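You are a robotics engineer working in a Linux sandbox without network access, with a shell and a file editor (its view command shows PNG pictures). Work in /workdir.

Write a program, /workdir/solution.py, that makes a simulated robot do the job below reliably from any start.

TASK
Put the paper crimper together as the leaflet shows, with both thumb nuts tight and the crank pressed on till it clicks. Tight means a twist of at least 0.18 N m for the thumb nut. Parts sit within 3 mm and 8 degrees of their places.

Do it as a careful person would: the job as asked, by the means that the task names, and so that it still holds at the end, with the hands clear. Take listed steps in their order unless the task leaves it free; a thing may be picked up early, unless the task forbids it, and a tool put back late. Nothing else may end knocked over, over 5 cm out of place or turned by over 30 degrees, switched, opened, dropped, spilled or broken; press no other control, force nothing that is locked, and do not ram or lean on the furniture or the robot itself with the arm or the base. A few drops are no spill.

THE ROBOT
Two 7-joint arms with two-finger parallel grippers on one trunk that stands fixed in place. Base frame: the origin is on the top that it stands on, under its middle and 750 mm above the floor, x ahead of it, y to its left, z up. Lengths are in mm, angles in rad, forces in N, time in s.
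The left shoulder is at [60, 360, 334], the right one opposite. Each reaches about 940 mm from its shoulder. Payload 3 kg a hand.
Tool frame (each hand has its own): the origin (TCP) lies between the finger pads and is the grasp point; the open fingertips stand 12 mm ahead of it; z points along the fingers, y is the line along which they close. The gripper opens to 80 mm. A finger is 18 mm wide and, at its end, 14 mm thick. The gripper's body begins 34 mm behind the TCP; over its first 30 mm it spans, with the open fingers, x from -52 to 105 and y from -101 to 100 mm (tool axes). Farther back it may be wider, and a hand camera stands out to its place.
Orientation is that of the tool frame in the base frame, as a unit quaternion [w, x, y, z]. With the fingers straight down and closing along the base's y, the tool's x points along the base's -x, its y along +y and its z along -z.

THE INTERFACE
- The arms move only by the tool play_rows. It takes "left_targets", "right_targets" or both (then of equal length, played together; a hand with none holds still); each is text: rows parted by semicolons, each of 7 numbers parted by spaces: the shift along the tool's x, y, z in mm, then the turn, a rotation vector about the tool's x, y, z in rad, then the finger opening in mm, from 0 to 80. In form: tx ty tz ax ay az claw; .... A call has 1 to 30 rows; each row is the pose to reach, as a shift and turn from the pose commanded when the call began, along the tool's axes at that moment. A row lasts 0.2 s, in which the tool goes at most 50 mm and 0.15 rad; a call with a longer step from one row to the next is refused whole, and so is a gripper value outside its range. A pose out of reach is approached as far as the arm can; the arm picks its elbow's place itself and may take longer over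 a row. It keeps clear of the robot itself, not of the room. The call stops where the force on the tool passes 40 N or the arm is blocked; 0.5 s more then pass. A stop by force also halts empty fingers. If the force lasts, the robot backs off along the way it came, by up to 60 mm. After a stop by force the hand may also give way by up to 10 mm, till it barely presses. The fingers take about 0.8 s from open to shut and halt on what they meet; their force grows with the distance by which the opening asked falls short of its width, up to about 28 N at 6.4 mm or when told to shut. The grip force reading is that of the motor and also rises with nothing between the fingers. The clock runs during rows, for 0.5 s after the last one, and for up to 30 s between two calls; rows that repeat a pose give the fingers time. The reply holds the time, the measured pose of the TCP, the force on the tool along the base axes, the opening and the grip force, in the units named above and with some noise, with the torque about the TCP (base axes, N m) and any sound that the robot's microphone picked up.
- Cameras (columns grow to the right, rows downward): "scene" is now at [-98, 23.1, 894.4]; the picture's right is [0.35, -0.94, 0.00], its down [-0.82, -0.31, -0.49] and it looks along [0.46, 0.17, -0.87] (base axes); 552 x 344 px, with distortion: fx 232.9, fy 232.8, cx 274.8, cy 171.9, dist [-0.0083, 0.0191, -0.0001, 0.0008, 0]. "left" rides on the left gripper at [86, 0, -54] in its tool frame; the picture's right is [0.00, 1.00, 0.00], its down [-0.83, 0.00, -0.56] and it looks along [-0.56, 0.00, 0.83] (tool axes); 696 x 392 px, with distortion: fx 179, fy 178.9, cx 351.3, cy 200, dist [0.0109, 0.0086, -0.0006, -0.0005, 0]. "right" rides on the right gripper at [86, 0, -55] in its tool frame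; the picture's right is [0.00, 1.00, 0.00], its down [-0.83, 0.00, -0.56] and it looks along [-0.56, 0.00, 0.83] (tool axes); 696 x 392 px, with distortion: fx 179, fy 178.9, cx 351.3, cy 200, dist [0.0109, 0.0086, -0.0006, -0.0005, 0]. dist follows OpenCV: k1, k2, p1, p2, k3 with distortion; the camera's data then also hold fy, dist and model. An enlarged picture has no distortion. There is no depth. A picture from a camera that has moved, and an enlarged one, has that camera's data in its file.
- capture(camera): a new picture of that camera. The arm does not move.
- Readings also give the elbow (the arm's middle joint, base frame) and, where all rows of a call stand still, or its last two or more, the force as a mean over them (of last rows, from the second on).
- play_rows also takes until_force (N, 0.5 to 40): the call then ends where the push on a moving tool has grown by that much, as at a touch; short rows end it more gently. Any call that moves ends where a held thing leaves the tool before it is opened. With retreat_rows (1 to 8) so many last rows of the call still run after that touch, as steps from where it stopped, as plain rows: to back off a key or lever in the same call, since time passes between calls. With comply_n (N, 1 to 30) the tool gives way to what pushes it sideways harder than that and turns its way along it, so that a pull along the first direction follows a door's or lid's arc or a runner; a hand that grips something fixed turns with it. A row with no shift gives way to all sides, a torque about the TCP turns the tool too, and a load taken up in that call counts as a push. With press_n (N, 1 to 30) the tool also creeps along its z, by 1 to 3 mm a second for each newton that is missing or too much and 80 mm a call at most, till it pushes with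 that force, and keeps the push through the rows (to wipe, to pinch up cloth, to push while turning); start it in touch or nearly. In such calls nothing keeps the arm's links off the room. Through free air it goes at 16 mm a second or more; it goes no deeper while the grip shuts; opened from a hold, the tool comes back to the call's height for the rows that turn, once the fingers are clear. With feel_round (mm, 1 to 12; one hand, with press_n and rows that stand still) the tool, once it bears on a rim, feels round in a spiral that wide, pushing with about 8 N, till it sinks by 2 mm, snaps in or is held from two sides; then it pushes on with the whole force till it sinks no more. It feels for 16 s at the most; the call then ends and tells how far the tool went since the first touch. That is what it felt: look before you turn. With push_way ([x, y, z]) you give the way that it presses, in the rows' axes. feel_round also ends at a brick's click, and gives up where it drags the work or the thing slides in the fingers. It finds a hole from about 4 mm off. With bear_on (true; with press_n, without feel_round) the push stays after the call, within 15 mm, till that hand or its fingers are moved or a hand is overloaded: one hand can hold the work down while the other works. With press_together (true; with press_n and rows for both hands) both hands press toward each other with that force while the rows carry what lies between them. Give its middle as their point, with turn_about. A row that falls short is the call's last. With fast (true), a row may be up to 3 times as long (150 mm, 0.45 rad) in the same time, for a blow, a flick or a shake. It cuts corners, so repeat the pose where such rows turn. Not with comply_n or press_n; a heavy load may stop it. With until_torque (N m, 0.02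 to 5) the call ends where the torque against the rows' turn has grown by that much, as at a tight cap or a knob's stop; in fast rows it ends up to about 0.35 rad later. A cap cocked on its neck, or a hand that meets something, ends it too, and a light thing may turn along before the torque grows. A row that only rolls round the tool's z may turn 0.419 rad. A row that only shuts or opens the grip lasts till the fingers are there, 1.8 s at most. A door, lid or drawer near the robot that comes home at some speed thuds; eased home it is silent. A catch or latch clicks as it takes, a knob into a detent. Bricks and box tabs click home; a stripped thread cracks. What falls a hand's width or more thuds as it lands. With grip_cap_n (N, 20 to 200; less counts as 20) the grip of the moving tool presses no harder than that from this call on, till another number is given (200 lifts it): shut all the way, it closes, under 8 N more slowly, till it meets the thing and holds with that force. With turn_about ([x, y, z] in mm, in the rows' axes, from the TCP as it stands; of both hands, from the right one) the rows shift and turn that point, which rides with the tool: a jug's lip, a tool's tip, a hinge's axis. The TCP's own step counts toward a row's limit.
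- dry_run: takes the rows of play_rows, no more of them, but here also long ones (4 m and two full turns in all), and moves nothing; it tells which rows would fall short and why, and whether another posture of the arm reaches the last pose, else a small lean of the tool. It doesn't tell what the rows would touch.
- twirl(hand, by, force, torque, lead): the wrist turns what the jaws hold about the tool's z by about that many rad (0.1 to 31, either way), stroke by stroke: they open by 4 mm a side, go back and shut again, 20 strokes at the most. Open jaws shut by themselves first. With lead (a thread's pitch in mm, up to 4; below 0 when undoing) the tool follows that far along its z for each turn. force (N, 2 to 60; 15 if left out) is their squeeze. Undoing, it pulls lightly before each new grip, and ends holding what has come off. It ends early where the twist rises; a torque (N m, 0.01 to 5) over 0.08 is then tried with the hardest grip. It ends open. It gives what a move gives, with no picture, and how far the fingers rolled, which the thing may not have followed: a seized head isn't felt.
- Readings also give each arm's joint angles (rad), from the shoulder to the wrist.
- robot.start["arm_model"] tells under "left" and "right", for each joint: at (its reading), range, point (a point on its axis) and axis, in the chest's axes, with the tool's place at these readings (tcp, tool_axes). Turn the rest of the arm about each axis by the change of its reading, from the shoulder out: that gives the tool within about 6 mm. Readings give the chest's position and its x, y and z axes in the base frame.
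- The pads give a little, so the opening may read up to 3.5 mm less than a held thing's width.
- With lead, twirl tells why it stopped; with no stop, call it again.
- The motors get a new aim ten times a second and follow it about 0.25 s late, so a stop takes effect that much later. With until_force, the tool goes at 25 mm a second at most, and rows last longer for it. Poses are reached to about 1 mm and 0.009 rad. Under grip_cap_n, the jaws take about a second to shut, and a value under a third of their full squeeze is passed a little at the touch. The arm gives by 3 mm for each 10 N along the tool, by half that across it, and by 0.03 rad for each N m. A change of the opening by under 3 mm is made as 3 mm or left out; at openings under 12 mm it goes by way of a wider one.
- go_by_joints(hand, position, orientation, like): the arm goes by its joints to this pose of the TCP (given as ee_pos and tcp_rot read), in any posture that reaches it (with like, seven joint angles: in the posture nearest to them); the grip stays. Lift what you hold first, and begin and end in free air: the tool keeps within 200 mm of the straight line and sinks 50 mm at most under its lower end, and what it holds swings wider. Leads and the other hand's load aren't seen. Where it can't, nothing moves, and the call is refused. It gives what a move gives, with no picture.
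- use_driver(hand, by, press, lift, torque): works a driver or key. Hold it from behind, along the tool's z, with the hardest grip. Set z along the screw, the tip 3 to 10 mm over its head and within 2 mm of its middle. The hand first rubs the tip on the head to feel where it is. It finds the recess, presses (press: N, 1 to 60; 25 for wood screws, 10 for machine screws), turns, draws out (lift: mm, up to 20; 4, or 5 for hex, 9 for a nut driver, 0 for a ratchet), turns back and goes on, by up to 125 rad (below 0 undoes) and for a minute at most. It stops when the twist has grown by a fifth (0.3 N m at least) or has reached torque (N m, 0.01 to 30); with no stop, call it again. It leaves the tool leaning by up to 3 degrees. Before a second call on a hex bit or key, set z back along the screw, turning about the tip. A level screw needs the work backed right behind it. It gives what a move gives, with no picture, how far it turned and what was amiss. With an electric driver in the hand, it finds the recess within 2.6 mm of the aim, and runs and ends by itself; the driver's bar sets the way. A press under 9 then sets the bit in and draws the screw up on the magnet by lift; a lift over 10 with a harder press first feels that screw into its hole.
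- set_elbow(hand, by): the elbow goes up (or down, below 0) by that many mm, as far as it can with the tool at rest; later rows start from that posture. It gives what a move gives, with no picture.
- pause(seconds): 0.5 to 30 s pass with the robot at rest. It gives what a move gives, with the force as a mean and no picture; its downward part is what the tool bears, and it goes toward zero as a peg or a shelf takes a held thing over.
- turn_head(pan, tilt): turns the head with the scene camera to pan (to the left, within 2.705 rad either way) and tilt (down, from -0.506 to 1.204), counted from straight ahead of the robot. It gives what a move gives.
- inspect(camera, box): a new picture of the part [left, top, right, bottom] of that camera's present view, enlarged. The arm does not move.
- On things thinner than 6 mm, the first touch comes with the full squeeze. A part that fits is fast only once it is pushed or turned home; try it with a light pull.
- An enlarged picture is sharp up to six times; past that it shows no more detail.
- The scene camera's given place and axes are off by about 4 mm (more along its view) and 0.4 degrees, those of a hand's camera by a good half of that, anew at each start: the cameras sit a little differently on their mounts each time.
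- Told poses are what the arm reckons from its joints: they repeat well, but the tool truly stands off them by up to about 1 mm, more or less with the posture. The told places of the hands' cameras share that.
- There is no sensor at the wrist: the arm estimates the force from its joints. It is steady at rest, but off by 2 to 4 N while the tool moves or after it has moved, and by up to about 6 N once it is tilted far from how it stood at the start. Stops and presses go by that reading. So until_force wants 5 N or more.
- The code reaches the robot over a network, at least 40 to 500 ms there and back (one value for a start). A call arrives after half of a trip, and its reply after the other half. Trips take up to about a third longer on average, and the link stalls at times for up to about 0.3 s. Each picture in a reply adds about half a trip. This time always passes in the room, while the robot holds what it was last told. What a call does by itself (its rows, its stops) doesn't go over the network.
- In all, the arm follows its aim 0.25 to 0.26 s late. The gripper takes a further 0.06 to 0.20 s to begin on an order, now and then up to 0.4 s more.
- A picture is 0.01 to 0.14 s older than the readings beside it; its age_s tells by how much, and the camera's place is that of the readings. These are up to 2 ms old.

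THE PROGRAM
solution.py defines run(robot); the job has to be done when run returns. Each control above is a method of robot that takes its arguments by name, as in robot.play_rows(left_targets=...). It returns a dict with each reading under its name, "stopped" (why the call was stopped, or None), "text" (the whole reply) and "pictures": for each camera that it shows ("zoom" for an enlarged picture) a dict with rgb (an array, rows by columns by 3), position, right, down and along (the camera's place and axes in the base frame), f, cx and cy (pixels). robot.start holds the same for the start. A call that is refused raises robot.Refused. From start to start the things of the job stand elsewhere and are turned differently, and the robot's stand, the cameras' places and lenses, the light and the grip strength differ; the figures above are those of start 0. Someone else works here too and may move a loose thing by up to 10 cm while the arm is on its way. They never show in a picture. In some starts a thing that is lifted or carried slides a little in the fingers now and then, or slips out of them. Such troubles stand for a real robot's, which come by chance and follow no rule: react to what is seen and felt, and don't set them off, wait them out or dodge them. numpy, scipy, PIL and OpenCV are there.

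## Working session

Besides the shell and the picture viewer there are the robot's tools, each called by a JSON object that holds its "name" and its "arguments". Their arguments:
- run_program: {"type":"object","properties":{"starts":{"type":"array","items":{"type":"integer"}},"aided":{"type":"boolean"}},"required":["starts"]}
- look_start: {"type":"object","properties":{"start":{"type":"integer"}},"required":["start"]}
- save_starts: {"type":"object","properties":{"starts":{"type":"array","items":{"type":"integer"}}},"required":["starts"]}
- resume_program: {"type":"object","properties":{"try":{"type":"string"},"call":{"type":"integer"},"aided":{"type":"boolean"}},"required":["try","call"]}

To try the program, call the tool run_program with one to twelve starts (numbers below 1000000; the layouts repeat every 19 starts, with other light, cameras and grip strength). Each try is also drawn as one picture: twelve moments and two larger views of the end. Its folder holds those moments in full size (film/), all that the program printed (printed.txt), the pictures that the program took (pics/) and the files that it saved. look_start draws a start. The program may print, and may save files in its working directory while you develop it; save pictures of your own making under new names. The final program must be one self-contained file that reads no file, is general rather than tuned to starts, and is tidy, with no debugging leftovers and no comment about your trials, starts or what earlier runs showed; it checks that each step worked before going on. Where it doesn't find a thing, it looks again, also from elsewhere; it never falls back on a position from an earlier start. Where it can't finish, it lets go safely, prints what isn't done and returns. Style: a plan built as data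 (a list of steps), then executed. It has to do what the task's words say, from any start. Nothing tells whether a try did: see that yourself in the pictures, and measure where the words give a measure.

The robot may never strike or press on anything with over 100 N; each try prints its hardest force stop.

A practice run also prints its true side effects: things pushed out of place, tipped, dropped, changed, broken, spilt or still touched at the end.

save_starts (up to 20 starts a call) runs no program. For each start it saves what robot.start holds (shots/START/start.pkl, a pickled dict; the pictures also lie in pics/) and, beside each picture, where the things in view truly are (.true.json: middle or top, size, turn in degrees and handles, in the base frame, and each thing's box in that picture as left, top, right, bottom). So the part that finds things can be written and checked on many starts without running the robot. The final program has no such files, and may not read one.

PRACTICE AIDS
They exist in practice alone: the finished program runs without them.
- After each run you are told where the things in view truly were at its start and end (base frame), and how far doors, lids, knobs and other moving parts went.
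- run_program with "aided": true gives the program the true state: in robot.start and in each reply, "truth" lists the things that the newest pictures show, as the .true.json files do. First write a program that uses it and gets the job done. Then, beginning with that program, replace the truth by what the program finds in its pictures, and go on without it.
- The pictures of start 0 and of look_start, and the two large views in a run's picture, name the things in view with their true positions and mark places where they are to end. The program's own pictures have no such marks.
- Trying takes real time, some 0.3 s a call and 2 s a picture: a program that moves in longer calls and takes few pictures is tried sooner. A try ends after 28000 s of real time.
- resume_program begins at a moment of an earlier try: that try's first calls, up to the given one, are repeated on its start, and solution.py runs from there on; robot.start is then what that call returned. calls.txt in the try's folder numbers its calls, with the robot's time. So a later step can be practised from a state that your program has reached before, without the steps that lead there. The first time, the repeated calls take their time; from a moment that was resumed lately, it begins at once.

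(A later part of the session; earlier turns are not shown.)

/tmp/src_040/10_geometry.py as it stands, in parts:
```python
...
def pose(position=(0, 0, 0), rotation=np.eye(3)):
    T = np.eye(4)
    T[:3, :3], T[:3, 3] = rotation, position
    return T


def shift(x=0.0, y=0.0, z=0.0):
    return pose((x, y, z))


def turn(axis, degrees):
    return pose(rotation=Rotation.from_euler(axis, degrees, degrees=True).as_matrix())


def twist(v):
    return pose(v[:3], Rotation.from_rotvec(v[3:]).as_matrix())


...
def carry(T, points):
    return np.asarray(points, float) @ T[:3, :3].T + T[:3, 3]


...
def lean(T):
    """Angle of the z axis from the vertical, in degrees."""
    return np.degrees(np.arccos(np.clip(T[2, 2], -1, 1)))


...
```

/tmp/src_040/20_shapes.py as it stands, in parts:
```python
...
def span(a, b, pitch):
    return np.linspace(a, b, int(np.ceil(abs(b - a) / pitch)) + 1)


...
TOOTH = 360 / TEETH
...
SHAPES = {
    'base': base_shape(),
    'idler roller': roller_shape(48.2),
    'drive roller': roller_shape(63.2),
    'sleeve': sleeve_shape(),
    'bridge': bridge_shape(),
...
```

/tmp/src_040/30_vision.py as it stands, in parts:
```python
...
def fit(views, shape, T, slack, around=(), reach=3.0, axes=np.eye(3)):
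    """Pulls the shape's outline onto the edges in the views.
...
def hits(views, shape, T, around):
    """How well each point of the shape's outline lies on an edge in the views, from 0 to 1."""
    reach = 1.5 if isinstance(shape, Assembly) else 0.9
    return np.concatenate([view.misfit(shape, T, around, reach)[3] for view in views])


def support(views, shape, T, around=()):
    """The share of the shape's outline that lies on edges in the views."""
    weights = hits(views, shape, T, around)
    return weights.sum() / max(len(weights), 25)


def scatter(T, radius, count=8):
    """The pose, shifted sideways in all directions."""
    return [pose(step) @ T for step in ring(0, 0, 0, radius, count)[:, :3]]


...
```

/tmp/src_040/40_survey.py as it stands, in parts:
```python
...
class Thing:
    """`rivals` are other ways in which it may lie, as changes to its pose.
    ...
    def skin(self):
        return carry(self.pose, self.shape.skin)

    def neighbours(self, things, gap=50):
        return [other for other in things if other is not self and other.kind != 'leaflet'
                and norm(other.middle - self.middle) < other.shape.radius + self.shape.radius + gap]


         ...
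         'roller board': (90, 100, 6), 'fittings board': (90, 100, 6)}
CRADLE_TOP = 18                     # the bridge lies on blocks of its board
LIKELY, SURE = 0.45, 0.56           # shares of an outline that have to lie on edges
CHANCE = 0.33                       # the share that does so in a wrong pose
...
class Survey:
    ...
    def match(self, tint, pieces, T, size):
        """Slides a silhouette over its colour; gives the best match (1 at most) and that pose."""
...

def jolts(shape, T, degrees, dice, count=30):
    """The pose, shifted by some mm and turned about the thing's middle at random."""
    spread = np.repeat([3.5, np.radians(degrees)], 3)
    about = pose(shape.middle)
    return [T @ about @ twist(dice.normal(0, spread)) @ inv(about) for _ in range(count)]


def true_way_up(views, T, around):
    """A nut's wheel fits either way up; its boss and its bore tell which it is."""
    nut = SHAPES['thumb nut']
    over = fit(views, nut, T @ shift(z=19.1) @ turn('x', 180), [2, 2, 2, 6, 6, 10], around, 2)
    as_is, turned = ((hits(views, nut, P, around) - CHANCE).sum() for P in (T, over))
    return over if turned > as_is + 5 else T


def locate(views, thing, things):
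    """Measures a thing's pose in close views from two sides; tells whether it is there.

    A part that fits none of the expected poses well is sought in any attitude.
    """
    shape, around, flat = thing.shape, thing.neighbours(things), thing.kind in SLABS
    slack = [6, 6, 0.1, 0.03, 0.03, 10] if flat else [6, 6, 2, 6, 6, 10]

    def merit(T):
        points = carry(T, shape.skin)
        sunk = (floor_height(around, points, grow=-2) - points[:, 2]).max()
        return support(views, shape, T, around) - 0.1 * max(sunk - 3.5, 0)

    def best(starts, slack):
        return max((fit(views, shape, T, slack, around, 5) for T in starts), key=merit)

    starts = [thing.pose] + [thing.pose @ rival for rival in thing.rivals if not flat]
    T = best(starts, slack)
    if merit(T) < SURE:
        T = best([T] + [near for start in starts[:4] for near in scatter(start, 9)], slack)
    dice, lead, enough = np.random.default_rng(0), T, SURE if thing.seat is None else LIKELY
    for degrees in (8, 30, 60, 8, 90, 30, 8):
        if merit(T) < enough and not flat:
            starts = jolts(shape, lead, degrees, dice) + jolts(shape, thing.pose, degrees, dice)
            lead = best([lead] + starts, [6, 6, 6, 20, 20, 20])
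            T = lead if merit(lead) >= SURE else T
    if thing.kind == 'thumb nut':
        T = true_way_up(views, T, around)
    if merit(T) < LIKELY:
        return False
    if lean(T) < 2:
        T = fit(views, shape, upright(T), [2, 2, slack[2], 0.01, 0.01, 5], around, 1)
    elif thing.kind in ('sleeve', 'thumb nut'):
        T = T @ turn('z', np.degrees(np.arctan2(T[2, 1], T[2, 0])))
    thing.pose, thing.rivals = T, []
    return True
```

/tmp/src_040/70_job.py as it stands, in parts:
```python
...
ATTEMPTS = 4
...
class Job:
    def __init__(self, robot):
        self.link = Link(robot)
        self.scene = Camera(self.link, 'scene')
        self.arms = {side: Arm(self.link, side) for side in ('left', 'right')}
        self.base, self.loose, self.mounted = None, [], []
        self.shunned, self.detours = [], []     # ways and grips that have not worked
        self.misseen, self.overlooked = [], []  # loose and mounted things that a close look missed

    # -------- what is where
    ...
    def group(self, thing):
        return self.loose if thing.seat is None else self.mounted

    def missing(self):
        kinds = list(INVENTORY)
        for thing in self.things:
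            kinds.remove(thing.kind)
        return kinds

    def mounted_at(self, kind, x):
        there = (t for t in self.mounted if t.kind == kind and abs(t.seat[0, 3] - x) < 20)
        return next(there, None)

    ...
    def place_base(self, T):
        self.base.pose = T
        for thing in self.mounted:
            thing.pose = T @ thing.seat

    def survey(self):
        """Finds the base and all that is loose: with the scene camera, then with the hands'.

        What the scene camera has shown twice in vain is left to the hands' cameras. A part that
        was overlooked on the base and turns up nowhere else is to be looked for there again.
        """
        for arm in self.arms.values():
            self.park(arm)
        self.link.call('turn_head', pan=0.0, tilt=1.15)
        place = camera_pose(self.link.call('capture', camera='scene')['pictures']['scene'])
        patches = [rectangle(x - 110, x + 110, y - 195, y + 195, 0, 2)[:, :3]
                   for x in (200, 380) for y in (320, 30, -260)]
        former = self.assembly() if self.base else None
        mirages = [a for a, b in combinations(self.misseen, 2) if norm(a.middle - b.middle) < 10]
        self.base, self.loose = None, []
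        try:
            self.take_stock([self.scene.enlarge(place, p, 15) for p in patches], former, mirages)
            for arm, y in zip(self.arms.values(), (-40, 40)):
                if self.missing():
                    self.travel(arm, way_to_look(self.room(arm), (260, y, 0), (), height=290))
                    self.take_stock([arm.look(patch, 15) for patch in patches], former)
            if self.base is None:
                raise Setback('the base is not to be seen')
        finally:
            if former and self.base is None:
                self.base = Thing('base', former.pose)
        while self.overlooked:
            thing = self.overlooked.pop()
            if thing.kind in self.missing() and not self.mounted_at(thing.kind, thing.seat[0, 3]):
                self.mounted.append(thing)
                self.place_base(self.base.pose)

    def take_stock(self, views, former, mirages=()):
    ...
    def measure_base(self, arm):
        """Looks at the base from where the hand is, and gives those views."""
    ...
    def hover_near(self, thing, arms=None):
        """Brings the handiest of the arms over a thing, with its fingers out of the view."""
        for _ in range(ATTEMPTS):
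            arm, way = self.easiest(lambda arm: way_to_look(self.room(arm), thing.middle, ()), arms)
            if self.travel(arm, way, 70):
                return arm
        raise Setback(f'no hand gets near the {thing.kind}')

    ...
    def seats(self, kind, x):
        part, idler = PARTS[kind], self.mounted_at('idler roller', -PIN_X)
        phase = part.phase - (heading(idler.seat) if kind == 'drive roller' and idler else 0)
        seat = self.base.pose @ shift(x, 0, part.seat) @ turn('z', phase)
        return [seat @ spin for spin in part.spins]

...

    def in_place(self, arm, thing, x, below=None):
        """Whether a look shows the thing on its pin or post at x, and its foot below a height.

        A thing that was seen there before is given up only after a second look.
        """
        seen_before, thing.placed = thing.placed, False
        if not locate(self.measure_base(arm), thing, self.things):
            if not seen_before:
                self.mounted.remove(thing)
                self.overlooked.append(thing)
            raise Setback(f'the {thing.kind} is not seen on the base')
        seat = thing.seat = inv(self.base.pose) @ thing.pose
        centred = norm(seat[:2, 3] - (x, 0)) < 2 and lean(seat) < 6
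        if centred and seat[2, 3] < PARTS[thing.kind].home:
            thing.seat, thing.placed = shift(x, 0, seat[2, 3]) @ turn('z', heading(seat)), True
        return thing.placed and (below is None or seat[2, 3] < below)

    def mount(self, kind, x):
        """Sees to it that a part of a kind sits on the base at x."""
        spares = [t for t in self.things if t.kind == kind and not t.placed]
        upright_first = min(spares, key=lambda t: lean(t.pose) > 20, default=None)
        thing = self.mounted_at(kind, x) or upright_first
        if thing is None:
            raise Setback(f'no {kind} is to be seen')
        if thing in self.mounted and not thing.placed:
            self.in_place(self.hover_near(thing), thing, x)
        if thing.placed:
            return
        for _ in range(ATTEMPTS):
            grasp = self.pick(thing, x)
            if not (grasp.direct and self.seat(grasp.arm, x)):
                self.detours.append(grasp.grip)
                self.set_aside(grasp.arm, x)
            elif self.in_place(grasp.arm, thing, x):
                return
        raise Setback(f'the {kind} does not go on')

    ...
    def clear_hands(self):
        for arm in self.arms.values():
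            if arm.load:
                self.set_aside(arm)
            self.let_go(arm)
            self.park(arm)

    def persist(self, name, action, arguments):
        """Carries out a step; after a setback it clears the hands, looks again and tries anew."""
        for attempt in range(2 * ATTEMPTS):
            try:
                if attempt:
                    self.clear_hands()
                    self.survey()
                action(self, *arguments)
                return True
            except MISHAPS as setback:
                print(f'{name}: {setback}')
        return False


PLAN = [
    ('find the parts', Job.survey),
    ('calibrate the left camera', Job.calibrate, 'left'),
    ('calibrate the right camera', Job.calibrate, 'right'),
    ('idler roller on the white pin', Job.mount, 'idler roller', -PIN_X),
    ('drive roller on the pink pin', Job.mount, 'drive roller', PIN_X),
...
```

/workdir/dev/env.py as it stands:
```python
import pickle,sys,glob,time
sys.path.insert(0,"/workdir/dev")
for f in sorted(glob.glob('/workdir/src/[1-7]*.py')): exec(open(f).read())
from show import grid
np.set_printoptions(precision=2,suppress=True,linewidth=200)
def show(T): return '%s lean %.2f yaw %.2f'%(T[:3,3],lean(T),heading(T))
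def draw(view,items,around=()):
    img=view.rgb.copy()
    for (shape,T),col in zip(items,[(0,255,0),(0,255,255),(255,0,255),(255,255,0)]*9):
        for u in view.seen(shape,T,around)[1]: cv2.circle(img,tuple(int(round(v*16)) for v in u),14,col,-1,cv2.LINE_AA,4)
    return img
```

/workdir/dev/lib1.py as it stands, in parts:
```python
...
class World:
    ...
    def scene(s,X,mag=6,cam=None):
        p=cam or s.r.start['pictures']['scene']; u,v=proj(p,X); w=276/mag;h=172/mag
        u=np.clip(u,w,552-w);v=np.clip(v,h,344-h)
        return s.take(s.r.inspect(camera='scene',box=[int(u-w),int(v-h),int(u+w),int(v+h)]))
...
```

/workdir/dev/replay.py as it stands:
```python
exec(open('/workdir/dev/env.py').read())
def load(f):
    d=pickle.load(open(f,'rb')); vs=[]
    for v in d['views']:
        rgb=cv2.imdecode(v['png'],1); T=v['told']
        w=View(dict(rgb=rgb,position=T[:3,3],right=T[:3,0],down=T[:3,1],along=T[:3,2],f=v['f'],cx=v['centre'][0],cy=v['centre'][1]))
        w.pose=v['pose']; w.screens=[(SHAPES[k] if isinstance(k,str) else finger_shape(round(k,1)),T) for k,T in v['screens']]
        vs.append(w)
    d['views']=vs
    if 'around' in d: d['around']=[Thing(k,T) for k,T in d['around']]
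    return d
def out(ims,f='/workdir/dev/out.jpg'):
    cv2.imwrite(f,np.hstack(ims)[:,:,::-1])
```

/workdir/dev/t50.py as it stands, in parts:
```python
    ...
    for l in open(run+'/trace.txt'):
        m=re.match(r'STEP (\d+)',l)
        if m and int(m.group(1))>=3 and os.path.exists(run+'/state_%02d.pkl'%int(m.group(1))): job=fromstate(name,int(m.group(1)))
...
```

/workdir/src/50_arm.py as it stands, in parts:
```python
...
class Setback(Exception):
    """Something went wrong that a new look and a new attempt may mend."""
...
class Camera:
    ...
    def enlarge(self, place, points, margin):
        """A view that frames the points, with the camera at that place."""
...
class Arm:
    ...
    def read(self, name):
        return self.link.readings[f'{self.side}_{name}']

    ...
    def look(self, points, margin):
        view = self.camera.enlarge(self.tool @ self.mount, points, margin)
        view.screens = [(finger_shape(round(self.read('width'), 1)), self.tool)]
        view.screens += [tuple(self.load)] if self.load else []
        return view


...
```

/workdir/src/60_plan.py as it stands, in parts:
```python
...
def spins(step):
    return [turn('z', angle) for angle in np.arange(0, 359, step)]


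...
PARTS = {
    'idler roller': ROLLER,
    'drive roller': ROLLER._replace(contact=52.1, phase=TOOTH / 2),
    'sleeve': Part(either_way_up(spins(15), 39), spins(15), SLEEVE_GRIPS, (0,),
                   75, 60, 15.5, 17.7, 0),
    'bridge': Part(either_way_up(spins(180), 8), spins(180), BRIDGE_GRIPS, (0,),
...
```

```bash
cd /workdir && python3 - <<'EOF'
p='src/70_job.py'; s=open(p).read()
def rep(a,b):
    global s
    assert a in s,a
    s=s.replace(a,b)
rep('''        self.misseen, self.overlooked = [], []  # loose and mounted things that a close look missed
''','''        self.misseen = []                       # things that a close look has not found
''')
rep('''        What the scene camera has shown twice in vain is left to the hands' cameras. A part that
        was overlooked on the base and turns up nowhere else is to be looked for there again.
''','''        What the scene camera has shown twice in vain is left to the hands' cameras.
''')
rep('''        self.base, self.loose = None, []
        try:
''','''        self.base, self.loose = None, [t for t in self.loose if t.kind == 'leaflet']
        try:
''')
rep('''        while self.overlooked:
            thing = self.overlooked.pop()
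            if thing.kind in self.missing() and not self.mounted_at(thing.kind, thing.seat[0, 3]):
                self.mounted.append(thing)
                self.place_base(self.base.pose)
''','')
rep('''    def in_place(self, arm, thing, x, below=None):
        """Whether a look shows the thing on its pin or post at x, and its foot below a height.

        A thing that was seen there before is given up only after a second look.
        """
        seen_before, thing.placed = thing.placed, False
        if not locate(self.measure_base(arm), thing, self.things):
            if not seen_before:
                self.mounted.remove(thing)
                self.overlooked.append(thing)
            raise Setback(f'the {thing.kind} is not seen on the base')
        seat = thing.seat = inv(self.base.pose) @ thing.pose
        centred''','''    def seen_on_base(self, arm, thing):
        """Measures a mounted thing. One that was seen in place is given up at the second miss."""
        seen_before, thing.placed = thing.placed, False
        if locate(self.measure_base(arm), thing, self.things):
            thing.seat = inv(self.base.pose) @ thing.pose
            return True
        if not seen_before:
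            self.mounted.remove(thing)
        return False

    def search_seat(self, kind, x):
        """Looks whether a part that shows nowhere else has dropped onto the pin or post at x."""
        part, thing = PARTS[kind], Thing(kind, self.seats(kind, x)[0])
        thing.seat = inv(self.base.pose) @ thing.pose
        thing.rivals = [shift(z=up) @ spin for up in span(-8, part.contact - part.seat, 6)
                        for spin in (part.spins if kind == 'crank' else part.spins[:1])]
        self.mounted.append(thing)
        self.seen_on_base(self.hover_near(thing), thing)

    def in_place(self, arm, thing, x, below=None):
        """Whether a look shows the thing on its pin or post at x, and its foot below a height."""
        if not self.seen_on_base(arm, thing):
            raise Setback(f'the {thing.kind} is not seen on the base')
        seat = thing.seat
        centred''')
rep('''        """Sees to it that a part of a kind sits on the base at x."""
''','''        """Sees to it that a part of a kind sits on the base at x."""
        if kind in self.missing() and not self.mounted_at(kind, x):
            self.search_seat(kind, x)
''')
open(p,'w').write(s)
EOF
grep -n "leaflet" src/*.py; cat dev/t43.py; ls runs | tail -60 | tr '\n' ' '
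```

```text
src/20_shapes.py:162:def leaflet_shape():
src/20_shapes.py:204:    'leaflet': leaflet_shape(),
src/40_survey.py:27:        return [other for other in things if other is not self and other.kind != 'leaflet'
src/40_survey.py:52:    'leaflet': [('print', hulls(boxes=[(-210, 210, 0, 50, 0, 0)]),
src/40_survey.py:126:        if thing.kind == 'leaflet':
src/40_survey.py:203:                if kind in SLABS or kind == 'leaflet':
src/60_plan.py:27:    if thing.kind != 'leaflet':
src/60_plan.py:29:    # What stands behind the leaflet's line is not surveyed, so that line is kept as a wall.
src/60_plan.py:61:        self.leaflets = [balls(thing.skin, 3) for thing in things if thing.kind == 'leaflet']
src/60_plan.py:105:        The leaflet tips over easily, so a long swing has to give it a wider berth.
src/60_plan.py:111:        return (all(ball_gap(hand, T, leaflet, berth) >= berth
src/60_plan.py:112:                    for T, berth in zip(tools, need + extra) for leaflet in self.leaflets)
src/70_job.py:68:        self.base, self.loose = None, [t for t in self.loose if t.kind == 'leaflet']
src/70_job.py:625:        """Turns the crank to where the leaflet shows it."""
src/70_job.py:682:    ('crank turned as in the leaflet', Job.aim_crank),
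exec(open('/workdir/dev/replay.py').read())
for f in ('038_start19/o058','038_start19/o062','038_start19/o063','038_start19/o067','036_start47/o042','035_start30/o052','031_start9/o036','029_start2/o048'):
    d=load('/workdir/runs/'+f+'_thumb_nut.pkl'); t=Thing('thumb nut',d['before']); t.rivals=d['rivals']
    if d['before'][2,3]>50: t.seat=np.eye(4)
    ok=locate(d['views'],t,d['around']); print(f,ok,show(t.pose),t.middle)
035_start1 035_start10 035_start24 035_start3 035_start30 035_start34 035_start4 035_start5 035_start6 035_start7 035_start8 036_start40 036_start41 036_start46 036_start47 036_start49 036_start50 036_start51 036_start52 036_start53 036_start54 036_start55 036_start56 037_start0 037_start1 037_start10 037_start12 037_start13 037_start15 037_start16 037_start17 037_start4 037_start5 037_start6 037_start7 038_start10 038_start11 038_start13 038_start14 038_start18 038_start19 038_start2 038_start20 038_start25 038_start3 038_start8 038_start9 039_start19 040_start1 040_start10 040_start12 040_start13 040_start15 040_start16 040_start17 040_start19 040_start22 040_start4 040_start5 040_start7 
```

```bash
cd /workdir && python3 - <<'EOF'
p='src/70_job.py'; s=open(p).read()
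def rep(a,b):
    global s
    assert a in s,a
    s=s.replace(a,b)
rep('''        self.base, self.loose = None, [t for t in self.loose if t.kind == 'leaflet']
        try:
            self.take_stock([self.scene.enlarge(place, p, 15) for p in patches], former, mirages)
''','''        leaflets = [thing for thing in self.loose if thing.kind == 'leaflet']
        self.base, self.loose = None, []
        try:
            self.take_stock([self.scene.enlarge(place, p, 15) for p in patches], former, mirages)
            if 'leaflet' in self.missing():
                self.loose += leaflets
''')
open(p,'w').write(s)
EOF
cat > dev/t51.py <<'EOF'
# the search on a seat: part absent (views taken before seating) and present (views after)
exec(open('dev/replay.py').read())
import re,os,collections
k,n=map(int,sys.argv[1:3]); R=collections.defaultdict(list); i=0
def phantom(kind,x,base):
    part=PARTS[kind]; t=Thing(kind,base@shift(x,0,part.seat)@turn('z',part.phase)); t.seat=inv(base)@t.pose
    t.rivals=[shift(z=up)@spin for up in span(-8,part.contact-part.seat,6) for spin in (part.spins if kind=='crank' else part.spins[:1])]
    return t
for f in sorted(glob.glob('runs/03[68]_*/trace.txt'))[k::n]:
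    L=open(f).read().split('\n'); step=None; lastbase=None
    for j,l in enumerate(L):
        m=re.match(r'STEP (\d+)',l)
        if m: step=PLAN[int(m.group(1))]; done=set()
        if not step or step[1] is not Job.mount: continue
        kind,x=step[2:]
        m=re.match(r' LOCATE (o\d+_(\w+)) True',l)
        if not m: continue
        if m.group(2)=='base':
            d=load(os.path.dirname(f)+'/'+m.group(1)+'.pkl'); base=d['after']
            held=any(q.startswith(' HOLD') for q in L[j+1:j+3])
            if held in done: continue
            done.add(held)
            things=[Thing('base',base)]+[Thing(kk,base@S) for kk,S in d['mounted'] if not(kk==kind and abs(S[0,3]-x)<20)]
            there=any(kk==kind and abs(S[0,3]-x)<20 for kk,S in d['mounted'])
            t=phantom(kind,x,base); t0=time.time(); ok=locate(d['views'],t,things); s=support(d['views'],*t,t.neighbours(things))
            R[kind,there].append((ok,s,time.time()-t0))
            if ok!=there: print(f,m.group(1),kind,'there',there,'found',ok,'%.2f'%s,show(inv(base)@t.pose),flush=True)
for kk,v in sorted(R.items()):
    v=np.array(v,float); print(kk,len(v),'found',v[:,0].sum(),'sup',np.percentile(v[:,1],[0,50,100]).round(2),'t %.1f'%v[:,2].mean())
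EOF
export OMP_NUM_THREADS=1; (timeout 570 python3 dev/t51.py 0 8 > /tmp/a.txt 2>&1 & timeout 570 python3 dev/t51.py 5 8 > /tmp/b.txt 2>&1; wait); cat /tmp/a.txt /tmp/b.txt | cut -c1-220
```

```text
runs/036_start40/trace.txt o016_base sleeve there False found True 0.58 [-42.33   8.17  26.94] lean 81.53 yaw 0.11
runs/036_start40/trace.txt o021_base sleeve there False found True 0.51 [51.75 -0.65 15.16] lean 3.68 yaw -167.21
runs/036_start40/trace.txt o026_base bridge there False found True 0.48 [ 5.87 -6.72 53.97] lean 0.00 yaw -1.31
runs/036_start40/trace.txt o042_base thumb nut there False found True 0.59 [72.   -7.04 46.63] lean 56.34 yaw -68.53
runs/036_start53/trace.txt o020_base sleeve there False found True 0.46 [60.33 -2.45 75.23] lean 16.65 yaw -171.75
runs/036_start53/trace.txt o027_base bridge there False found True 0.47 [ 6.13 -4.5  54.62] lean 3.74 yaw 0.35
runs/038_start18/trace.txt o022_base sleeve there False found True 0.57 [-43.07   8.99  21.38] lean 81.87 yaw 0.15
runs/038_start18/trace.txt o034_base sleeve there False found True 0.61 [56.68  5.4  74.97] lean 24.98 yaw 176.45
runs/038_start18/trace.txt o038_base sleeve there False found True 0.52 [51.31 -1.18 14.76] lean 4.06 yaw -166.14
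runs/038_start18/trace.txt o043_base bridge there False found True 0.45 [ 2.91  0.3  57.99] lean 4.44 yaw 2.93
runs/038_start18/trace.txt o046_base bridge there False found True 0.47 [ 5.58  7.68 47.41] lean 6.05 yaw -1.87
runs/038_start18/trace.txt o060_base thumb nut there False found True 0.57 [61.82 -0.69 39.5 ] lean 74.95 yaw -179.33
('bridge', False) 4 found 4.0 sup [0.45 0.47 0.48] t 0.7
('bridge', True) 2 found 2.0 sup [0.65 0.65 0.65] t 0.2
('crank', False) 3 found 0.0 sup [0.09 0.12 0.14] t 12.7
('crank', True) 3 found 3.0 sup [0.61 0.62 0.64] t 1.6
('drive roller', False) 3 found 0.0 sup [0.12 0.15 0.15] t 8.7
('drive roller', True) 3 found 3.0 sup [0.73 0.75 0.81] t 0.2
('idler roller', False) 3 found 0.0 sup [0.07 0.08 0.08] t 7.9
('idler roller', True) 3 found 3.0 sup [0.71 0.75 0.82] t 0.1
('sleeve', False) 7 found 6.0 sup [0.06 0.52 0.61] t 3.6
('sleeve', True) 5 found 5.0 sup [0.62 0.71 0.77] t 0.2
('thumb nut', False) 6 found 2.0 sup [0.08 0.14 0.59] t 7.8
('thumb nut', True) 6 found 6.0 sup [0.63 0.69 0.83] t 0.1
runs/036_start50/trace.txt o024_base sleeve there False found True 0.53 [87.96 -3.84 81.73] lean 43.84 yaw -7.81
runs/036_start50/trace.txt o029_base bridge there False found True 0.40 [ 6.45 -5.37 52.62] lean 0.00 yaw -0.23
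runs/038_start11/trace.txt o029_base sleeve there False found True 0.58 [ 44.49 -13.03  28.33] lean 56.76 yaw -89.84
runs/038_start3/trace.txt o007_base idler roller there False found True 0.58 [-32.15 -19.42  43.51] lean 56.99 yaw 14.21
runs/038_start3/trace.txt o026_base sleeve there False found True 0.60 [60.12  9.23 81.67] lean 54.02 yaw 167.95
runs/038_start3/trace.txt o031_base bridge there False found True 0.45 [-0.82 -2.64 50.92] lean 14.45 yaw -0.56
runs/038_start3/trace.txt o034_base bridge there False found True 0.67 [-1.43  5.73 38.79] lean 4.53 yaw -0.82
runs/038_start3/trace.txt o048_base thumb nut there False found True 0.62 [85.65 -6.67 94.08] lean 83.17 yaw 71.39
('bridge', False) 4 found 3.0 sup [0.15 0.43 0.67] t 3.5
('bridge', True) 2 found 2.0 sup [0.59 0.63 0.68] t 0.2
('crank', False) 3 found 0.0 sup [0.07 0.11 0.13] t 12.6
('crank', True) 3 found 3.0 sup [0.59 0.61 0.66] t 1.6
('drive roller', False) 3 found 0.0 sup [0.14 0.15 0.17] t 8.6
('drive roller', True) 3 found 3.0 sup [0.76 0.82 0.84] t 0.2
('idler roller', False) 3 found 1.0 sup [0.08 0.08 0.58] t 6.6
('idler roller', True) 3 found 3.0 sup [0.77 0.77 0.79] t 0.1
('sleeve', False) 6 found 3.0 sup [0.04 0.31 0.6 ] t 5.3
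('sleeve', True) 6 found 6.0 sup [0.66 0.7  0.87] t 0.2
('thumb nut', False) 6 found 1.0 sup [0.06 0.11 0.62] t 8.2
('thumb nut', True) 6 found 6.0 sup [0.57 0.65 0.73] t 0.1
```

```bash
cd /workdir && python3 - <<'EOF'
p='src/70_job.py'; s=open(p).read()
def rep(a,b):
    global s
    assert a in s,a
    s=s.replace(a,b)
rep('''        self.seen_on_base(self.hover_near(thing), thing)
''','''        if self.seen_on_base(self.hover_near(thing), thing) and not thing.centred_on(x):
            self.mounted.remove(thing)
''')
rep('''        centred = norm(seat[:2, 3] - (x, 0)) < 2 and lean(seat) < 6
        if centred and seat''','''        if thing.centred_on(x) and seat''')
rep('''        """Carries out a step; after a setback it clears the hands, looks again and tries anew."""
        for attempt in range(2 * ATTEMPTS):
            try:
                if attempt:
                    self.clear_hands()
''','''        """Carries out a step; after a setback it clears the hands, looks again and tries anew.

        When setbacks go on, a part that seemed to lie askew on the base is sought everywhere.
        """
        for attempt in range(2 * ATTEMPTS):
            try:
                if attempt:
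                    self.clear_hands()
                    self.mounted = [t for t in self.mounted if t.placed or attempt < ATTEMPTS]
''')
open(p,'w').write(s)
p='src/40_survey.py'; s=open(p).read()
rep('''    def neighbours(self, things, gap=50):''','''    def centred_on(self, x):
        return norm(self.seat[:2, 3] - (x, 0)) < 2 and lean(self.seat) < 6

    def neighbours(self, things, gap=50):''')
open(p,'w').write(s)
EOF
cat > dev/t52.py <<'EOF'
exec(open('/workdir/dev/replay.py').read())
ims=[]
for f in ('040_start13/o022_drive_roller','040_start13/o024_drive_roller','040_start13/o026_drive_roller','032_start26/o014_drive_roller','032_start26/o016_drive_roller','032_start26/o018_drive_roller','037_start15/o007_idler_roller'):
    g=glob.glob('/workdir/runs/'+f.split('_drive')[0].split('_idler')[0]+'_*.pkl')[0]
    d=load(g); t=Thing(d['kind'],d['before']); t.rivals=d['rivals']; t0=time.time()
    ok=locate(d['views'],t,d['around']); a=t.neighbours(d['around'])
    T2=fit(d['views'],t.shape,t.pose@shift(z=36)@turn('x',180),[2,2,2,6,6,10],a,2)
    print(f,d['kind'],ok,carry(t.pose,[0,0,18]),t.pose[:3,2],'sup %.2f'%support(d['views'],*t,a),'flip %.2f'%support(d['views'],t.shape,T2,a),'hits',[round((hits(d['views'],t.shape,P,a)-CHANCE).sum(),1) for P in (t.pose,T2)],len(d['rivals']),'%.1fs'%(time.time()-t0))
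    ims.append(np.hstack([cv2.resize(draw(v,[tuple(t)],a),(696,392)) for v in (d['views']*2)[:2]]))
cv2.imwrite('dev/out.jpg',cv2.resize(np.vstack(ims[:4]),None,fx=.85,fy=.85)[:,:,::-1])
EOF
python3 dev/t52.py; grep -h "LOCATE o02[246]" runs/040_start13/trace.txt | cut -c1-250;  grep -h "LOCATE o01[468]" runs/032_start26/trace.txt | cut -c1-250
```

```text
040_start13/o022_drive_roller drive roller False [343.35 -52.51  22.79] [1.   0.01 0.05] sup 0.23 flip 0.26 hits [np.float64(-31.2), np.float64(-19.7)] 18 11.1s
040_start13/o024_drive_roller drive roller True [342.92 -51.55  22.64] [-0.03 -1.    0.01] sup 0.69 flip 0.57 hits [np.float64(123.9), np.float64(86.0)] 18 2.6s
040_start13/o026_drive_roller drive roller True [ 319.85 -247.83   29.29] [-0.04 -1.   -0.  ] sup 0.47 flip 0.59 hits [np.float64(44.6), np.float64(92.0)] 0 9.9s
032_start26/o014_drive_roller drive roller True [403.17 452.39  23.28] [-0.53  0.85 -0.  ] sup 0.66 flip 0.52 hits [np.float64(104.8), np.float64(56.9)] 18 1.8s
032_start26/o016_drive_roller drive roller True [402.98 452.46  23.32] [-0.53  0.85 -0.  ] sup 0.67 flip 0.53 hits [np.float64(107.2), np.float64(59.7)] 18 1.8s
032_start26/o018_drive_roller drive roller True [403.22 452.58  23.31] [-0.53  0.85 -0.01] sup 0.73 flip 0.64 hits [np.float64(141.1), np.float64(97.8)] 18 1.7s
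037_start15/o007_idler_roller idler roller True [362.34  52.13  26.17] [-0.47 -0.02 -0.88] sup 0.72 flip 0.77 hits [np.float64(108.9), np.float64(140.1)] 18 1.1s
 LOCATE o022_drive_roller False [325.37 -52.62  21.9 ] lean 87.2 yaw 80.2 moved [0. 0. 0.] sup 0.22 mid [356.9 -52.4  23.5] TRUE [343.0, -65.0, 24.0] yaw 178.0 tilt 90 onbase [42.09 59.93 22.29] lean 87.2 yaw 170.8 11.1s
 LOCATE o024_drive_roller True [342.2  -69.51  22.79] lean 90.3 yaw 179.0 moved [ 16.8  -17.48   0.86] sup 0.58 mid [343.2 -37.9  22.6] TRUE [343.0, -65.0, 24.0] yaw 178.0 tilt 90 onbase [58.87 76.84 23.09] lean 90.0 yaw -91.6 2.6s
 LOCATE o026_drive_roller True [ 320.69 -230.     28.62] lean 89.4 yaw 177.6 moved [-0.2  -1.11 -0.66] sup 0.51 mid [ 319.3 -261.6   29. ] TRUE [320.0, -234.0, 30.0] yaw -2.0 tilt 90  10.0s
 LOCATE o014_drive_roller False [409.72 435.25  23.44] lean 90.0 yaw -148.4 moved [0. 0. 0.] sup 0.30 mid [393.1 462.1  23.5] TRUE [396.0, 463.0, 24.0] yaw 32.0 tilt 90  0.8s
 LOCATE o016_drive_roller False [409.86 435.32  23.5 ] lean 90.0 yaw -147.9 moved [0. 0. 0.] sup 0.30 mid [393.1 462.1  23.5] TRUE [396.0, 463.0, 24.0] yaw 32.0 tilt 90  0.8s
 LOCATE o018_drive_roller False [409.99 435.41  23.52] lean 90.1 yaw -147.5 moved [0. 0. 0.] sup 0.24 mid [393.2 462.2  23.5] TRUE [396.0, 463.0, 24.0] yaw 32.0 tilt 90  0.8s
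```

View /workdir/dev/out.jpg

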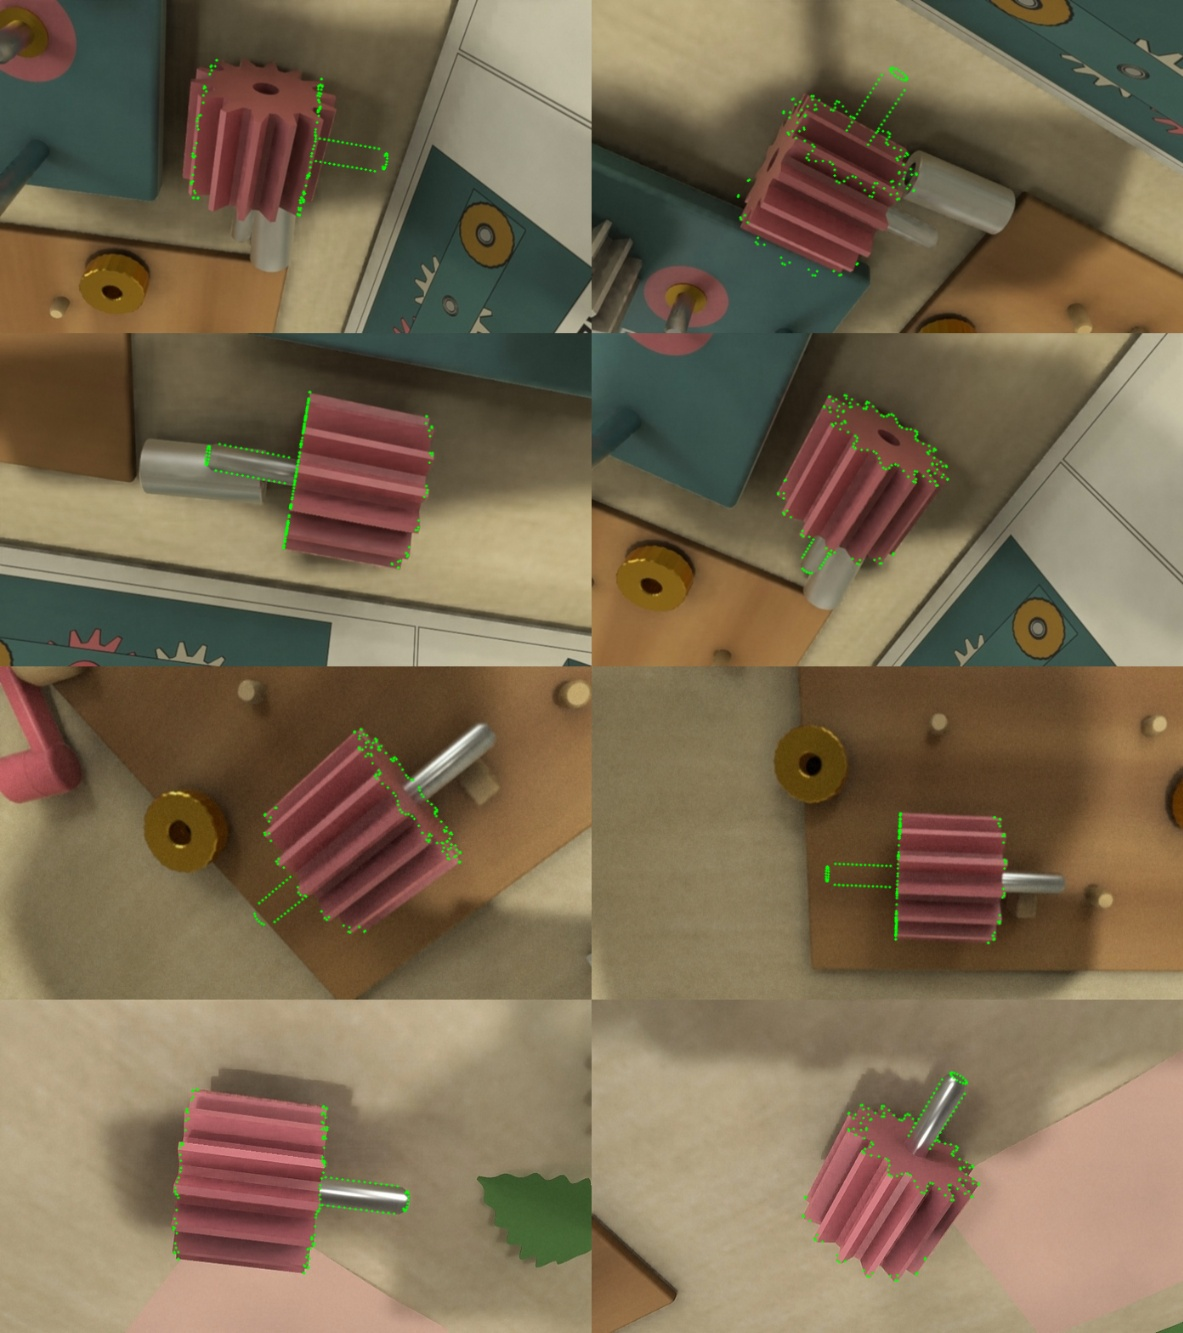

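```bash
cd /workdir && python3 - <<'EOF'
p='src/40_survey.py'; s=open(p).read()
def rep(a,b):
    global s
    assert a in s,a
    s=s.replace(a,b)
rep(s[s.index('def jolts('):s.index('def locate(')],'''def jolts(shape, T, degrees, dice, count=30):
    """The pose, shifted by some mm and turned about the thing's bulk at random."""
    spread = np.repeat([3.5, np.radians(degrees)], 3)
    about = pose(shape.skin.mean(0))
    return [T @ about @ twist(dice.normal(0, spread)) @ inv(about) for _ in range(count)]


def swivels(shape, T):
    """The pose, turned every way about the upright through the thing's bulk."""
    about = pose(carry(T, shape.skin.mean(0)))
    return [about @ turn('z', angle) @ inv(about) @ T for angle in range(0, 360, 10)]


def true_way_up(views, kind, T, around):
    """The body of a nut or roller fits either way up; its boss or shaft tells which it is."""
    shape = SHAPES[kind]
    over = T @ shift(z=2 * BODY_MIDDLES[kind]) @ turn('x', 180)
    over = fit(views, shape, over, [2, 2, 2, 6, 6, 10], around, 2)
    as_is, turned = ((hits(views, shape, P, around) - CHANCE).sum() for P in (T, over))
    return over if turned > as_is + 5 else T


''')
rep('''        T = best([T] + [near for start in starts[:4] for near in scatter(start, 9)], slack)
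''','''        T = best([T] + [near for start in starts[:4] for near in scatter(start, 9)], slack)
    if merit(T) < SURE and lean(thing.pose) > 20:
        T = best([T] + swivels(shape, thing.pose), slack)
''')
rep('''    if thing.kind == 'thumb nut':
        T = true_way_up(views, T, around)
''','''    if thing.kind in BODY_MIDDLES:
        T = true_way_up(views, thing.kind, T, around)
''')
rep('''CRADLE_TOP = 18 ''','''BODY_MIDDLES = {'thumb nut': 9.55, 'idler roller': 18, 'drive roller': 18}
CRADLE_TOP = 18 ''')
open(p,'w').write(s)
EOF
python3 dev/t52.py | cut -c1-130; python3 dev/t43.py
export OMP_NUM_THREADS=1; (timeout 540 python3 dev/t28.py roller 0 0 2 > /tmp/a.txt 2>&1 & timeout 540 python3 dev/t28.py roller 0 1 2 > /tmp/b.txt 2>&1; wait); cat /tmp/a.txt /tmp/b.txt | cut -c1-220
```

```text
040_start13/o022_drive_roller drive roller False [343.35 -52.51  22.79] [1.   0.01 0.05] sup 0.23 flip 0.26 hits [np.float64(-31.2
040_start13/o024_drive_roller drive roller True [343.48 -51.6   21.85] [-0.03 -1.    0.01] sup 0.61 flip 0.57 hits [np.float64(97.
040_start13/o026_drive_roller drive roller True [ 319.87 -247.92   29.36] [ 0.04  1.   -0.01] sup 0.59 flip 0.51 hits [np.float64(
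032_start26/o014_drive_roller drive roller True [403.17 452.39  23.28] [-0.53  0.85 -0.  ] sup 0.67 flip 0.52 hits [np.float64(105
032_start26/o016_drive_roller drive roller True [402.98 452.46  23.32] [-0.53  0.85 -0.  ] sup 0.67 flip 0.53 hits [np.float64(107
032_start26/o018_drive_roller drive roller True [403.22 452.58  23.31] [-0.53  0.85 -0.01] sup 0.73 flip 0.64 hits [np.float64(141
037_start15/o007_idler_roller idler roller True [362.41  52.17  26.09] [0.47 0.02 0.88] sup 0.77 flip 0.72 hits [np.float64(140.1)
038_start19/o058 True [315.79   1.35  18.27] lean 139.64 yaw 167.34 [311.34   2.35  12.9 ]
038_start19/o062 True [252.53  21.09  77.32] lean 179.56 yaw -78.07 [252.54  21.04  70.27]
038_start19/o063 True [252.77  20.8   76.63] lean 177.74 yaw 20.14 [253.03  20.9   69.59]
038_start19/o067 True [254.05  21.43  77.28] lean 178.51 yaw -28.89 [254.21  21.34  70.23]
036_start47/o042 True [ 327.03 -303.11   12.93] lean 177.89 yaw -63.87 [ 327.14 -303.34    5.89]
035_start30/o052 True [375.97  57.29  13.61] lean 178.44 yaw 12.99 [376.16  57.33   6.56]
031_start9/o036 True [309.86 109.17  69.69] lean 2.59 yaw -2.43 [309.55 109.19  76.73]
029_start2/o048 True [313.8  102.65  69.63] lean 2.81 yaw 0.12 [313.45 102.65  76.67]
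031_start17 o009_drive_roller was False 0.05 now False 0.05 err [-20.6 -24.5  -0.5] lean 0/0 gone 8.4s
031_start8 o005_idler_roller was True 0.64 now True 0.61 err [-3.2 -0.5 -1.4] lean 10/11 there 0.1s
032_start19 o009_drive_roller was False 0.06 now False 0.06 err [-25.5 -47.7  -0.5] lean 1/0 gone 8.1s
032_start22 o004_idler_roller was True 0.71 now True 0.70 err [ 0.6  1.5 -2.9] lean 0/0 there 0.3s
035_start1 o013_drive_roller was False 0.02 now False 0.02 err [48.1 45.9 -0.6] lean 1/0 gone 10.2s
040_start10 o006_drive_roller was True 0.55 now True 0.54 err [-0.6 -1.6  1.4] lean 0/0 there 9.8s
040_start13 o022_drive_roller was False 0.22 now False 0.23 err [13.9 12.6 -0.5] lean 87/90 there 11.6s
040_start13 o026_drive_roller was True 0.51 now True 0.59 err [ 0.4 -0.3 -0.8] lean 91/90 gone 9.8s
040_start13 o032_drive_roller was False 0.07 now False 0.07 err [12.9  4.8 -0.3] lean 4/180 there 8.1s
drive roller   n 67 good 63 wrong 0 missed 1 sup [0.54 0.62 0.78] t 1.1
drive roller*  n 36 good 35 wrong 0 missed 1 sup [0.65 0.69 0.8 ] t 0.4
idler roller   n 56 good 54 wrong 2 missed 0 sup [0.56 0.6  0.81] t 0.4
idler roller*  n 33 good 33 wrong 0 missed 0 sup [0.64 0.68 0.79] t 0.1
031_start8 o004_idler_roller was True 0.62 now True 0.61 err [-2.8 -2.   1.3] lean 10/11 there 0.3s
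032_start26 o009_drive_roller was False 0.01 now False 0.01 err [ -3.2 -74.1  -0.4] lean 0/0 gone 9.9s
037_start10 o006_drive_roller was True 0.57 now True 0.56 err [-0.6 -1.6  1.3] lean 0/0 there 10.2s
037_start15 o008_idler_roller was False 0.12 now False 0.12 err [-9.5  0.7 -3.2] lean 152/0 there 11.1s
038_start10 o006_drive_roller was True 0.57 now True 0.55 err [ 0.  -1.4  1.7] lean 0/0 there 10.4s
040_start13 o024_drive_roller was True 0.58 now True 0.49 err [ 3.9 -0.3 -3. ] lean 89/90 there 2.0s
040_start13 o030_drive_roller was False 0.08 now False 0.08 err [12.9  4.8 -0.3] lean 4/180 there 8.2s
drive roller   n 63 good 61 wrong 0 missed 1 sup [0.55 0.61 0.81] t 1.0
drive roller*  n 44 good 43 wrong 1 missed 0 sup [0.63 0.71 0.81] t 0.2
idler roller   n 39 good 38 wrong 1 missed 0 sup [0.56 0.65 0.79] t 0.3
idler roller*  n 47 good 46 wrong 0 missed 1 sup [0.59 0.71 0.78] t 0.3
```

```bash
cd /workdir && cat > dev/t53.py <<'EOF'
exec(open('/workdir/dev/replay.py').read())
d=load('/workdir/runs/040_start13/o022_drive_roller.pkl'); S=SHAPES['drive roller']; a=d['around']; V=d['views']
print(S.skin.mean(0),[t.kind for t in a])
T0=pose((343,-51.6,22.8))@turn('z',-91.7)@turn('y',90)@shift(z=-18)
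for sp in np.arange(0,TOOTH,TOOTH/6):
    T=fit(V,S,T0@turn('z',sp),[6,6,2,6,6,10],a,5); print(round(sp),carry(T,[0,0,18]),T[:3,2],'%.2f'%support(V,S,T,a))
for T in swivels(S,d['before'])[24:31]:
    F=fit(V,S,T,[6,6,2,6,6,10],a,5); print(carry(T,[0,0,18]),T[:3,2],carry(F,[0,0,18]),F[:3,2],'%.2f'%support(V,S,F,a))
EOF
python3 dev/t53.py
```

```text
[ 0.    0.   21.11] ['base', 'fittings board', 'sleeve', 'idler roller']
0 [343.07 -50.97  23.58] [-0.03 -1.    0.  ] 0.66
4 [343.06 -50.97  23.56] [-0.03 -1.    0.  ] 0.66
9 [343.06 -50.97  23.57] [-0.03 -1.    0.  ] 0.66
13 [342.74 -51.17  21.31] [-0.02 -1.    0.04] 0.37
17 [342.71 -51.09  21.22] [-0.02 -1.    0.04] 0.34
21 [343.08 -50.97  23.58] [-0.03 -1.    0.  ] 0.66
[348.   -49.79  22.79] [-0.49 -0.87  0.05] [347.15 -50.72  21.7 ] [-0.48 -0.87  0.08] 0.17
[347.51 -49.56  22.79] [-0.34 -0.94  0.05] [345.81 -50.23  22.26] [-0.28 -0.95  0.11] 0.19
[346.98 -49.43  22.79] [-0.17 -0.98  0.05] [346.34 -50.33  22.13] [-0.09 -0.99  0.1 ] 0.33
[346.44 -49.38  22.79] [ 0.01 -1.    0.05] [346.64 -50.09  23.14] [-0.04 -1.    0.07] 0.34
[345.9  -49.43  22.79] [ 0.18 -0.98  0.05] [346.74 -51.14  22.34] [ 0.13 -0.99  0.11] 0.23
[345.38 -49.58  22.79] [ 0.35 -0.94  0.05] [344.76 -50.79  20.98] [ 0.34 -0.94  0.05] 0.20
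[344.89 -49.81  22.79] [ 0.5  -0.86  0.05] [345.45 -49.49  22.1 ] [ 0.52 -0.85  0.06] 0.14
```

```bash
cd /workdir && python3 - <<'EOF'
p='src/40_survey.py'; s=open(p).read()
def rep(a,b):
    global s
    assert a in s,a
    s=s.replace(a,b)
rep('''        T = best([T] + swivels(shape, thing.pose), slack)
''','''        T = best([T] + swivels(shape, thing.pose), slack)
        T = best([near @ turn('z', roll) for near in [T, *scatter(T, 3)] for roll in (0, -9, 9)],
                 slack)
''')
open(p,'w').write(s)
EOF
python3 dev/t52.py | cut -c1-110
export OMP_NUM_THREADS=1; (timeout 560 python3 dev/t28.py '0(38|40).*(nut|crank|sleeve)' 0 0 2 > /tmp/a.txt 2>&1 & timeout 560 python3 dev/t28.py '0(38|40).*(nut|crank|sleeve)' 0 1 2 > /tmp/b.txt 2>&1; wait); cat /tmp/a.txt /tmp/b.txt | cut -c1-220
```

```text
040_start13/o022_drive_roller drive roller False [343.35 -52.51  22.79] [1.   0.01 0.05] sup 0.23 flip 0.26 hi
040_start13/o024_drive_roller drive roller True [342.93 -51.55  22.61] [-0.03 -1.    0.01] sup 0.69 flip 0.57 
040_start13/o026_drive_roller drive roller True [ 319.86 -247.91   29.5 ] [ 0.04  1.   -0.01] sup 0.59 flip 0.
032_start26/o014_drive_roller drive roller True [403.16 452.39  23.27] [-0.53  0.85 -0.  ] sup 0.67 flip 0.52 
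032_start26/o016_drive_roller drive roller True [402.98 452.46  23.31] [-0.53  0.85 -0.  ] sup 0.67 flip 0.53 
032_start26/o018_drive_roller drive roller True [403.23 452.57  23.29] [-0.53  0.85 -0.01] sup 0.73 flip 0.64 
037_start15/o007_idler_roller idler roller True [362.41  52.17  26.09] [0.47 0.02 0.88] sup 0.77 flip 0.72 hit
crank          n 35 good 35 wrong 0 missed 0 sup [0.56 0.57 0.65] t 0.3
crank*         n 51 good 51 wrong 0 missed 0 sup [0.48 0.49 0.58] t 0.2
sleeve         n 30 good 30 wrong 0 missed 0 sup [0.58 0.63 0.75] t 0.1
sleeve*        n 26 good 26 wrong 0 missed 0 sup [0.58 0.62 0.73] t 0.1
thumb nut      n 29 good 29 wrong 0 missed 0 sup [0.63 0.64 0.71] t 0.4
thumb nut*     n 77 good 77 wrong 0 missed 0 sup [0.49 0.57 0.64] t 0.2
038_start9 o031_sleeve was True 0.64 now True 0.61 err [ 0.   2.1 -2.9] lean 0/180 there 0.1s
040_start1 o049_crank was True 0.57 now True 0.55 err [ 0.3 -1.6 -1. ] lean 86/83 there 10.6s
040_start15 o025_sleeve was True 0.62 now True 0.57 err [ 0.   1.4 -3.2] lean 0/180 there 0.1s
crank          n 24 good 24 wrong 0 missed 0 sup [0.55 0.58 0.66] t 0.8
crank*         n 54 good 54 wrong 0 missed 0 sup [0.47 0.51 0.59] t 0.2
sleeve         n 33 good 31 wrong 2 missed 0 sup [0.64 0.68 0.79] t 0.1
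sleeve*        n 19 good 19 wrong 0 missed 0 sup [0.59 0.61 0.73] t 0.1
thumb nut      n 35 good 35 wrong 0 missed 0 sup [0.57 0.63 0.71] t 0.3
thumb nut*     n 84 good 84 wrong 0 missed 0 sup [0.51 0.57 0.65] t 0.1
```

```bash
cd /workdir && sed -i 's/shape.skin.mean(0)/np.median(shape.skin, 0)/' src/40_survey.py && python3 dev/t52.py | cut -c1-110; python3 - <<'EOF'
exec(open('/workdir/dev/env.py').read())
for k,s in SHAPES.items(): print(k,np.median(s.skin,0),s.skin.mean(0),s.middle)
EOF
```

```text
040_start13/o022_drive_roller drive roller True [343.1  -50.95  23.63] [-0.03 -1.    0.  ] sup 0.66 flip 0.54 
040_start13/o024_drive_roller drive roller True [342.87 -51.54  22.66] [-0.03 -1.    0.01] sup 0.69 flip 0.56 
040_start13/o026_drive_roller drive roller True [ 319.86 -247.91   29.49] [ 0.04  1.   -0.01] sup 0.59 flip 0.
032_start26/o014_drive_roller drive roller True [403.17 452.39  23.27] [-0.53  0.85 -0.  ] sup 0.67 flip 0.52 
032_start26/o016_drive_roller drive roller True [402.98 452.47  23.32] [-0.53  0.85 -0.  ] sup 0.67 flip 0.53 
032_start26/o018_drive_roller drive roller True [403.22 452.57  23.29] [-0.53  0.85 -0.01] sup 0.73 flip 0.64 
037_start15/o007_idler_roller idler roller True [362.41  52.17  26.09] [0.47 0.02 0.88] sup 0.77 flip 0.72 hit
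base [ 0.    0.   15.55] [-0.    0.   24.35] [ 0.   0.  37.8]
idler roller [ 0.48  0.   21.2 ] [ 0.    0.   19.64] [ 0.  -0.  24.1]
drive roller [ 0.48  0.   21.2 ] [ 0.    0.   21.11] [ 0.  -0.  31.6]
sleeve [ 0.   0.  19.5] [-0.   0.  19.5] [ 0.   0.  19.5]
bridge [0.  0.  7.9] [-0.   -0.    4.38] [0. 0. 4.]
thumb nut [0.  0.  5.2] [-0.   -0.    7.51] [0.   0.   7.05]
crank [13.41  0.   25.2 ] [17.19  0.   24.09] [17.1   0.   23.95]
leaflet [  0.  148.5   0. ] [  0.   148.5   -0.71] [  0.  148.5  -2. ]
roller board [ 0.  12.5  5.8] [0.   1.87 7.72] [ 0.  0. 11.]
fittings board [-4.36 -3.    5.8 ] [-2.87 -1.35  7.36] [ 0.  0. 12.]
```

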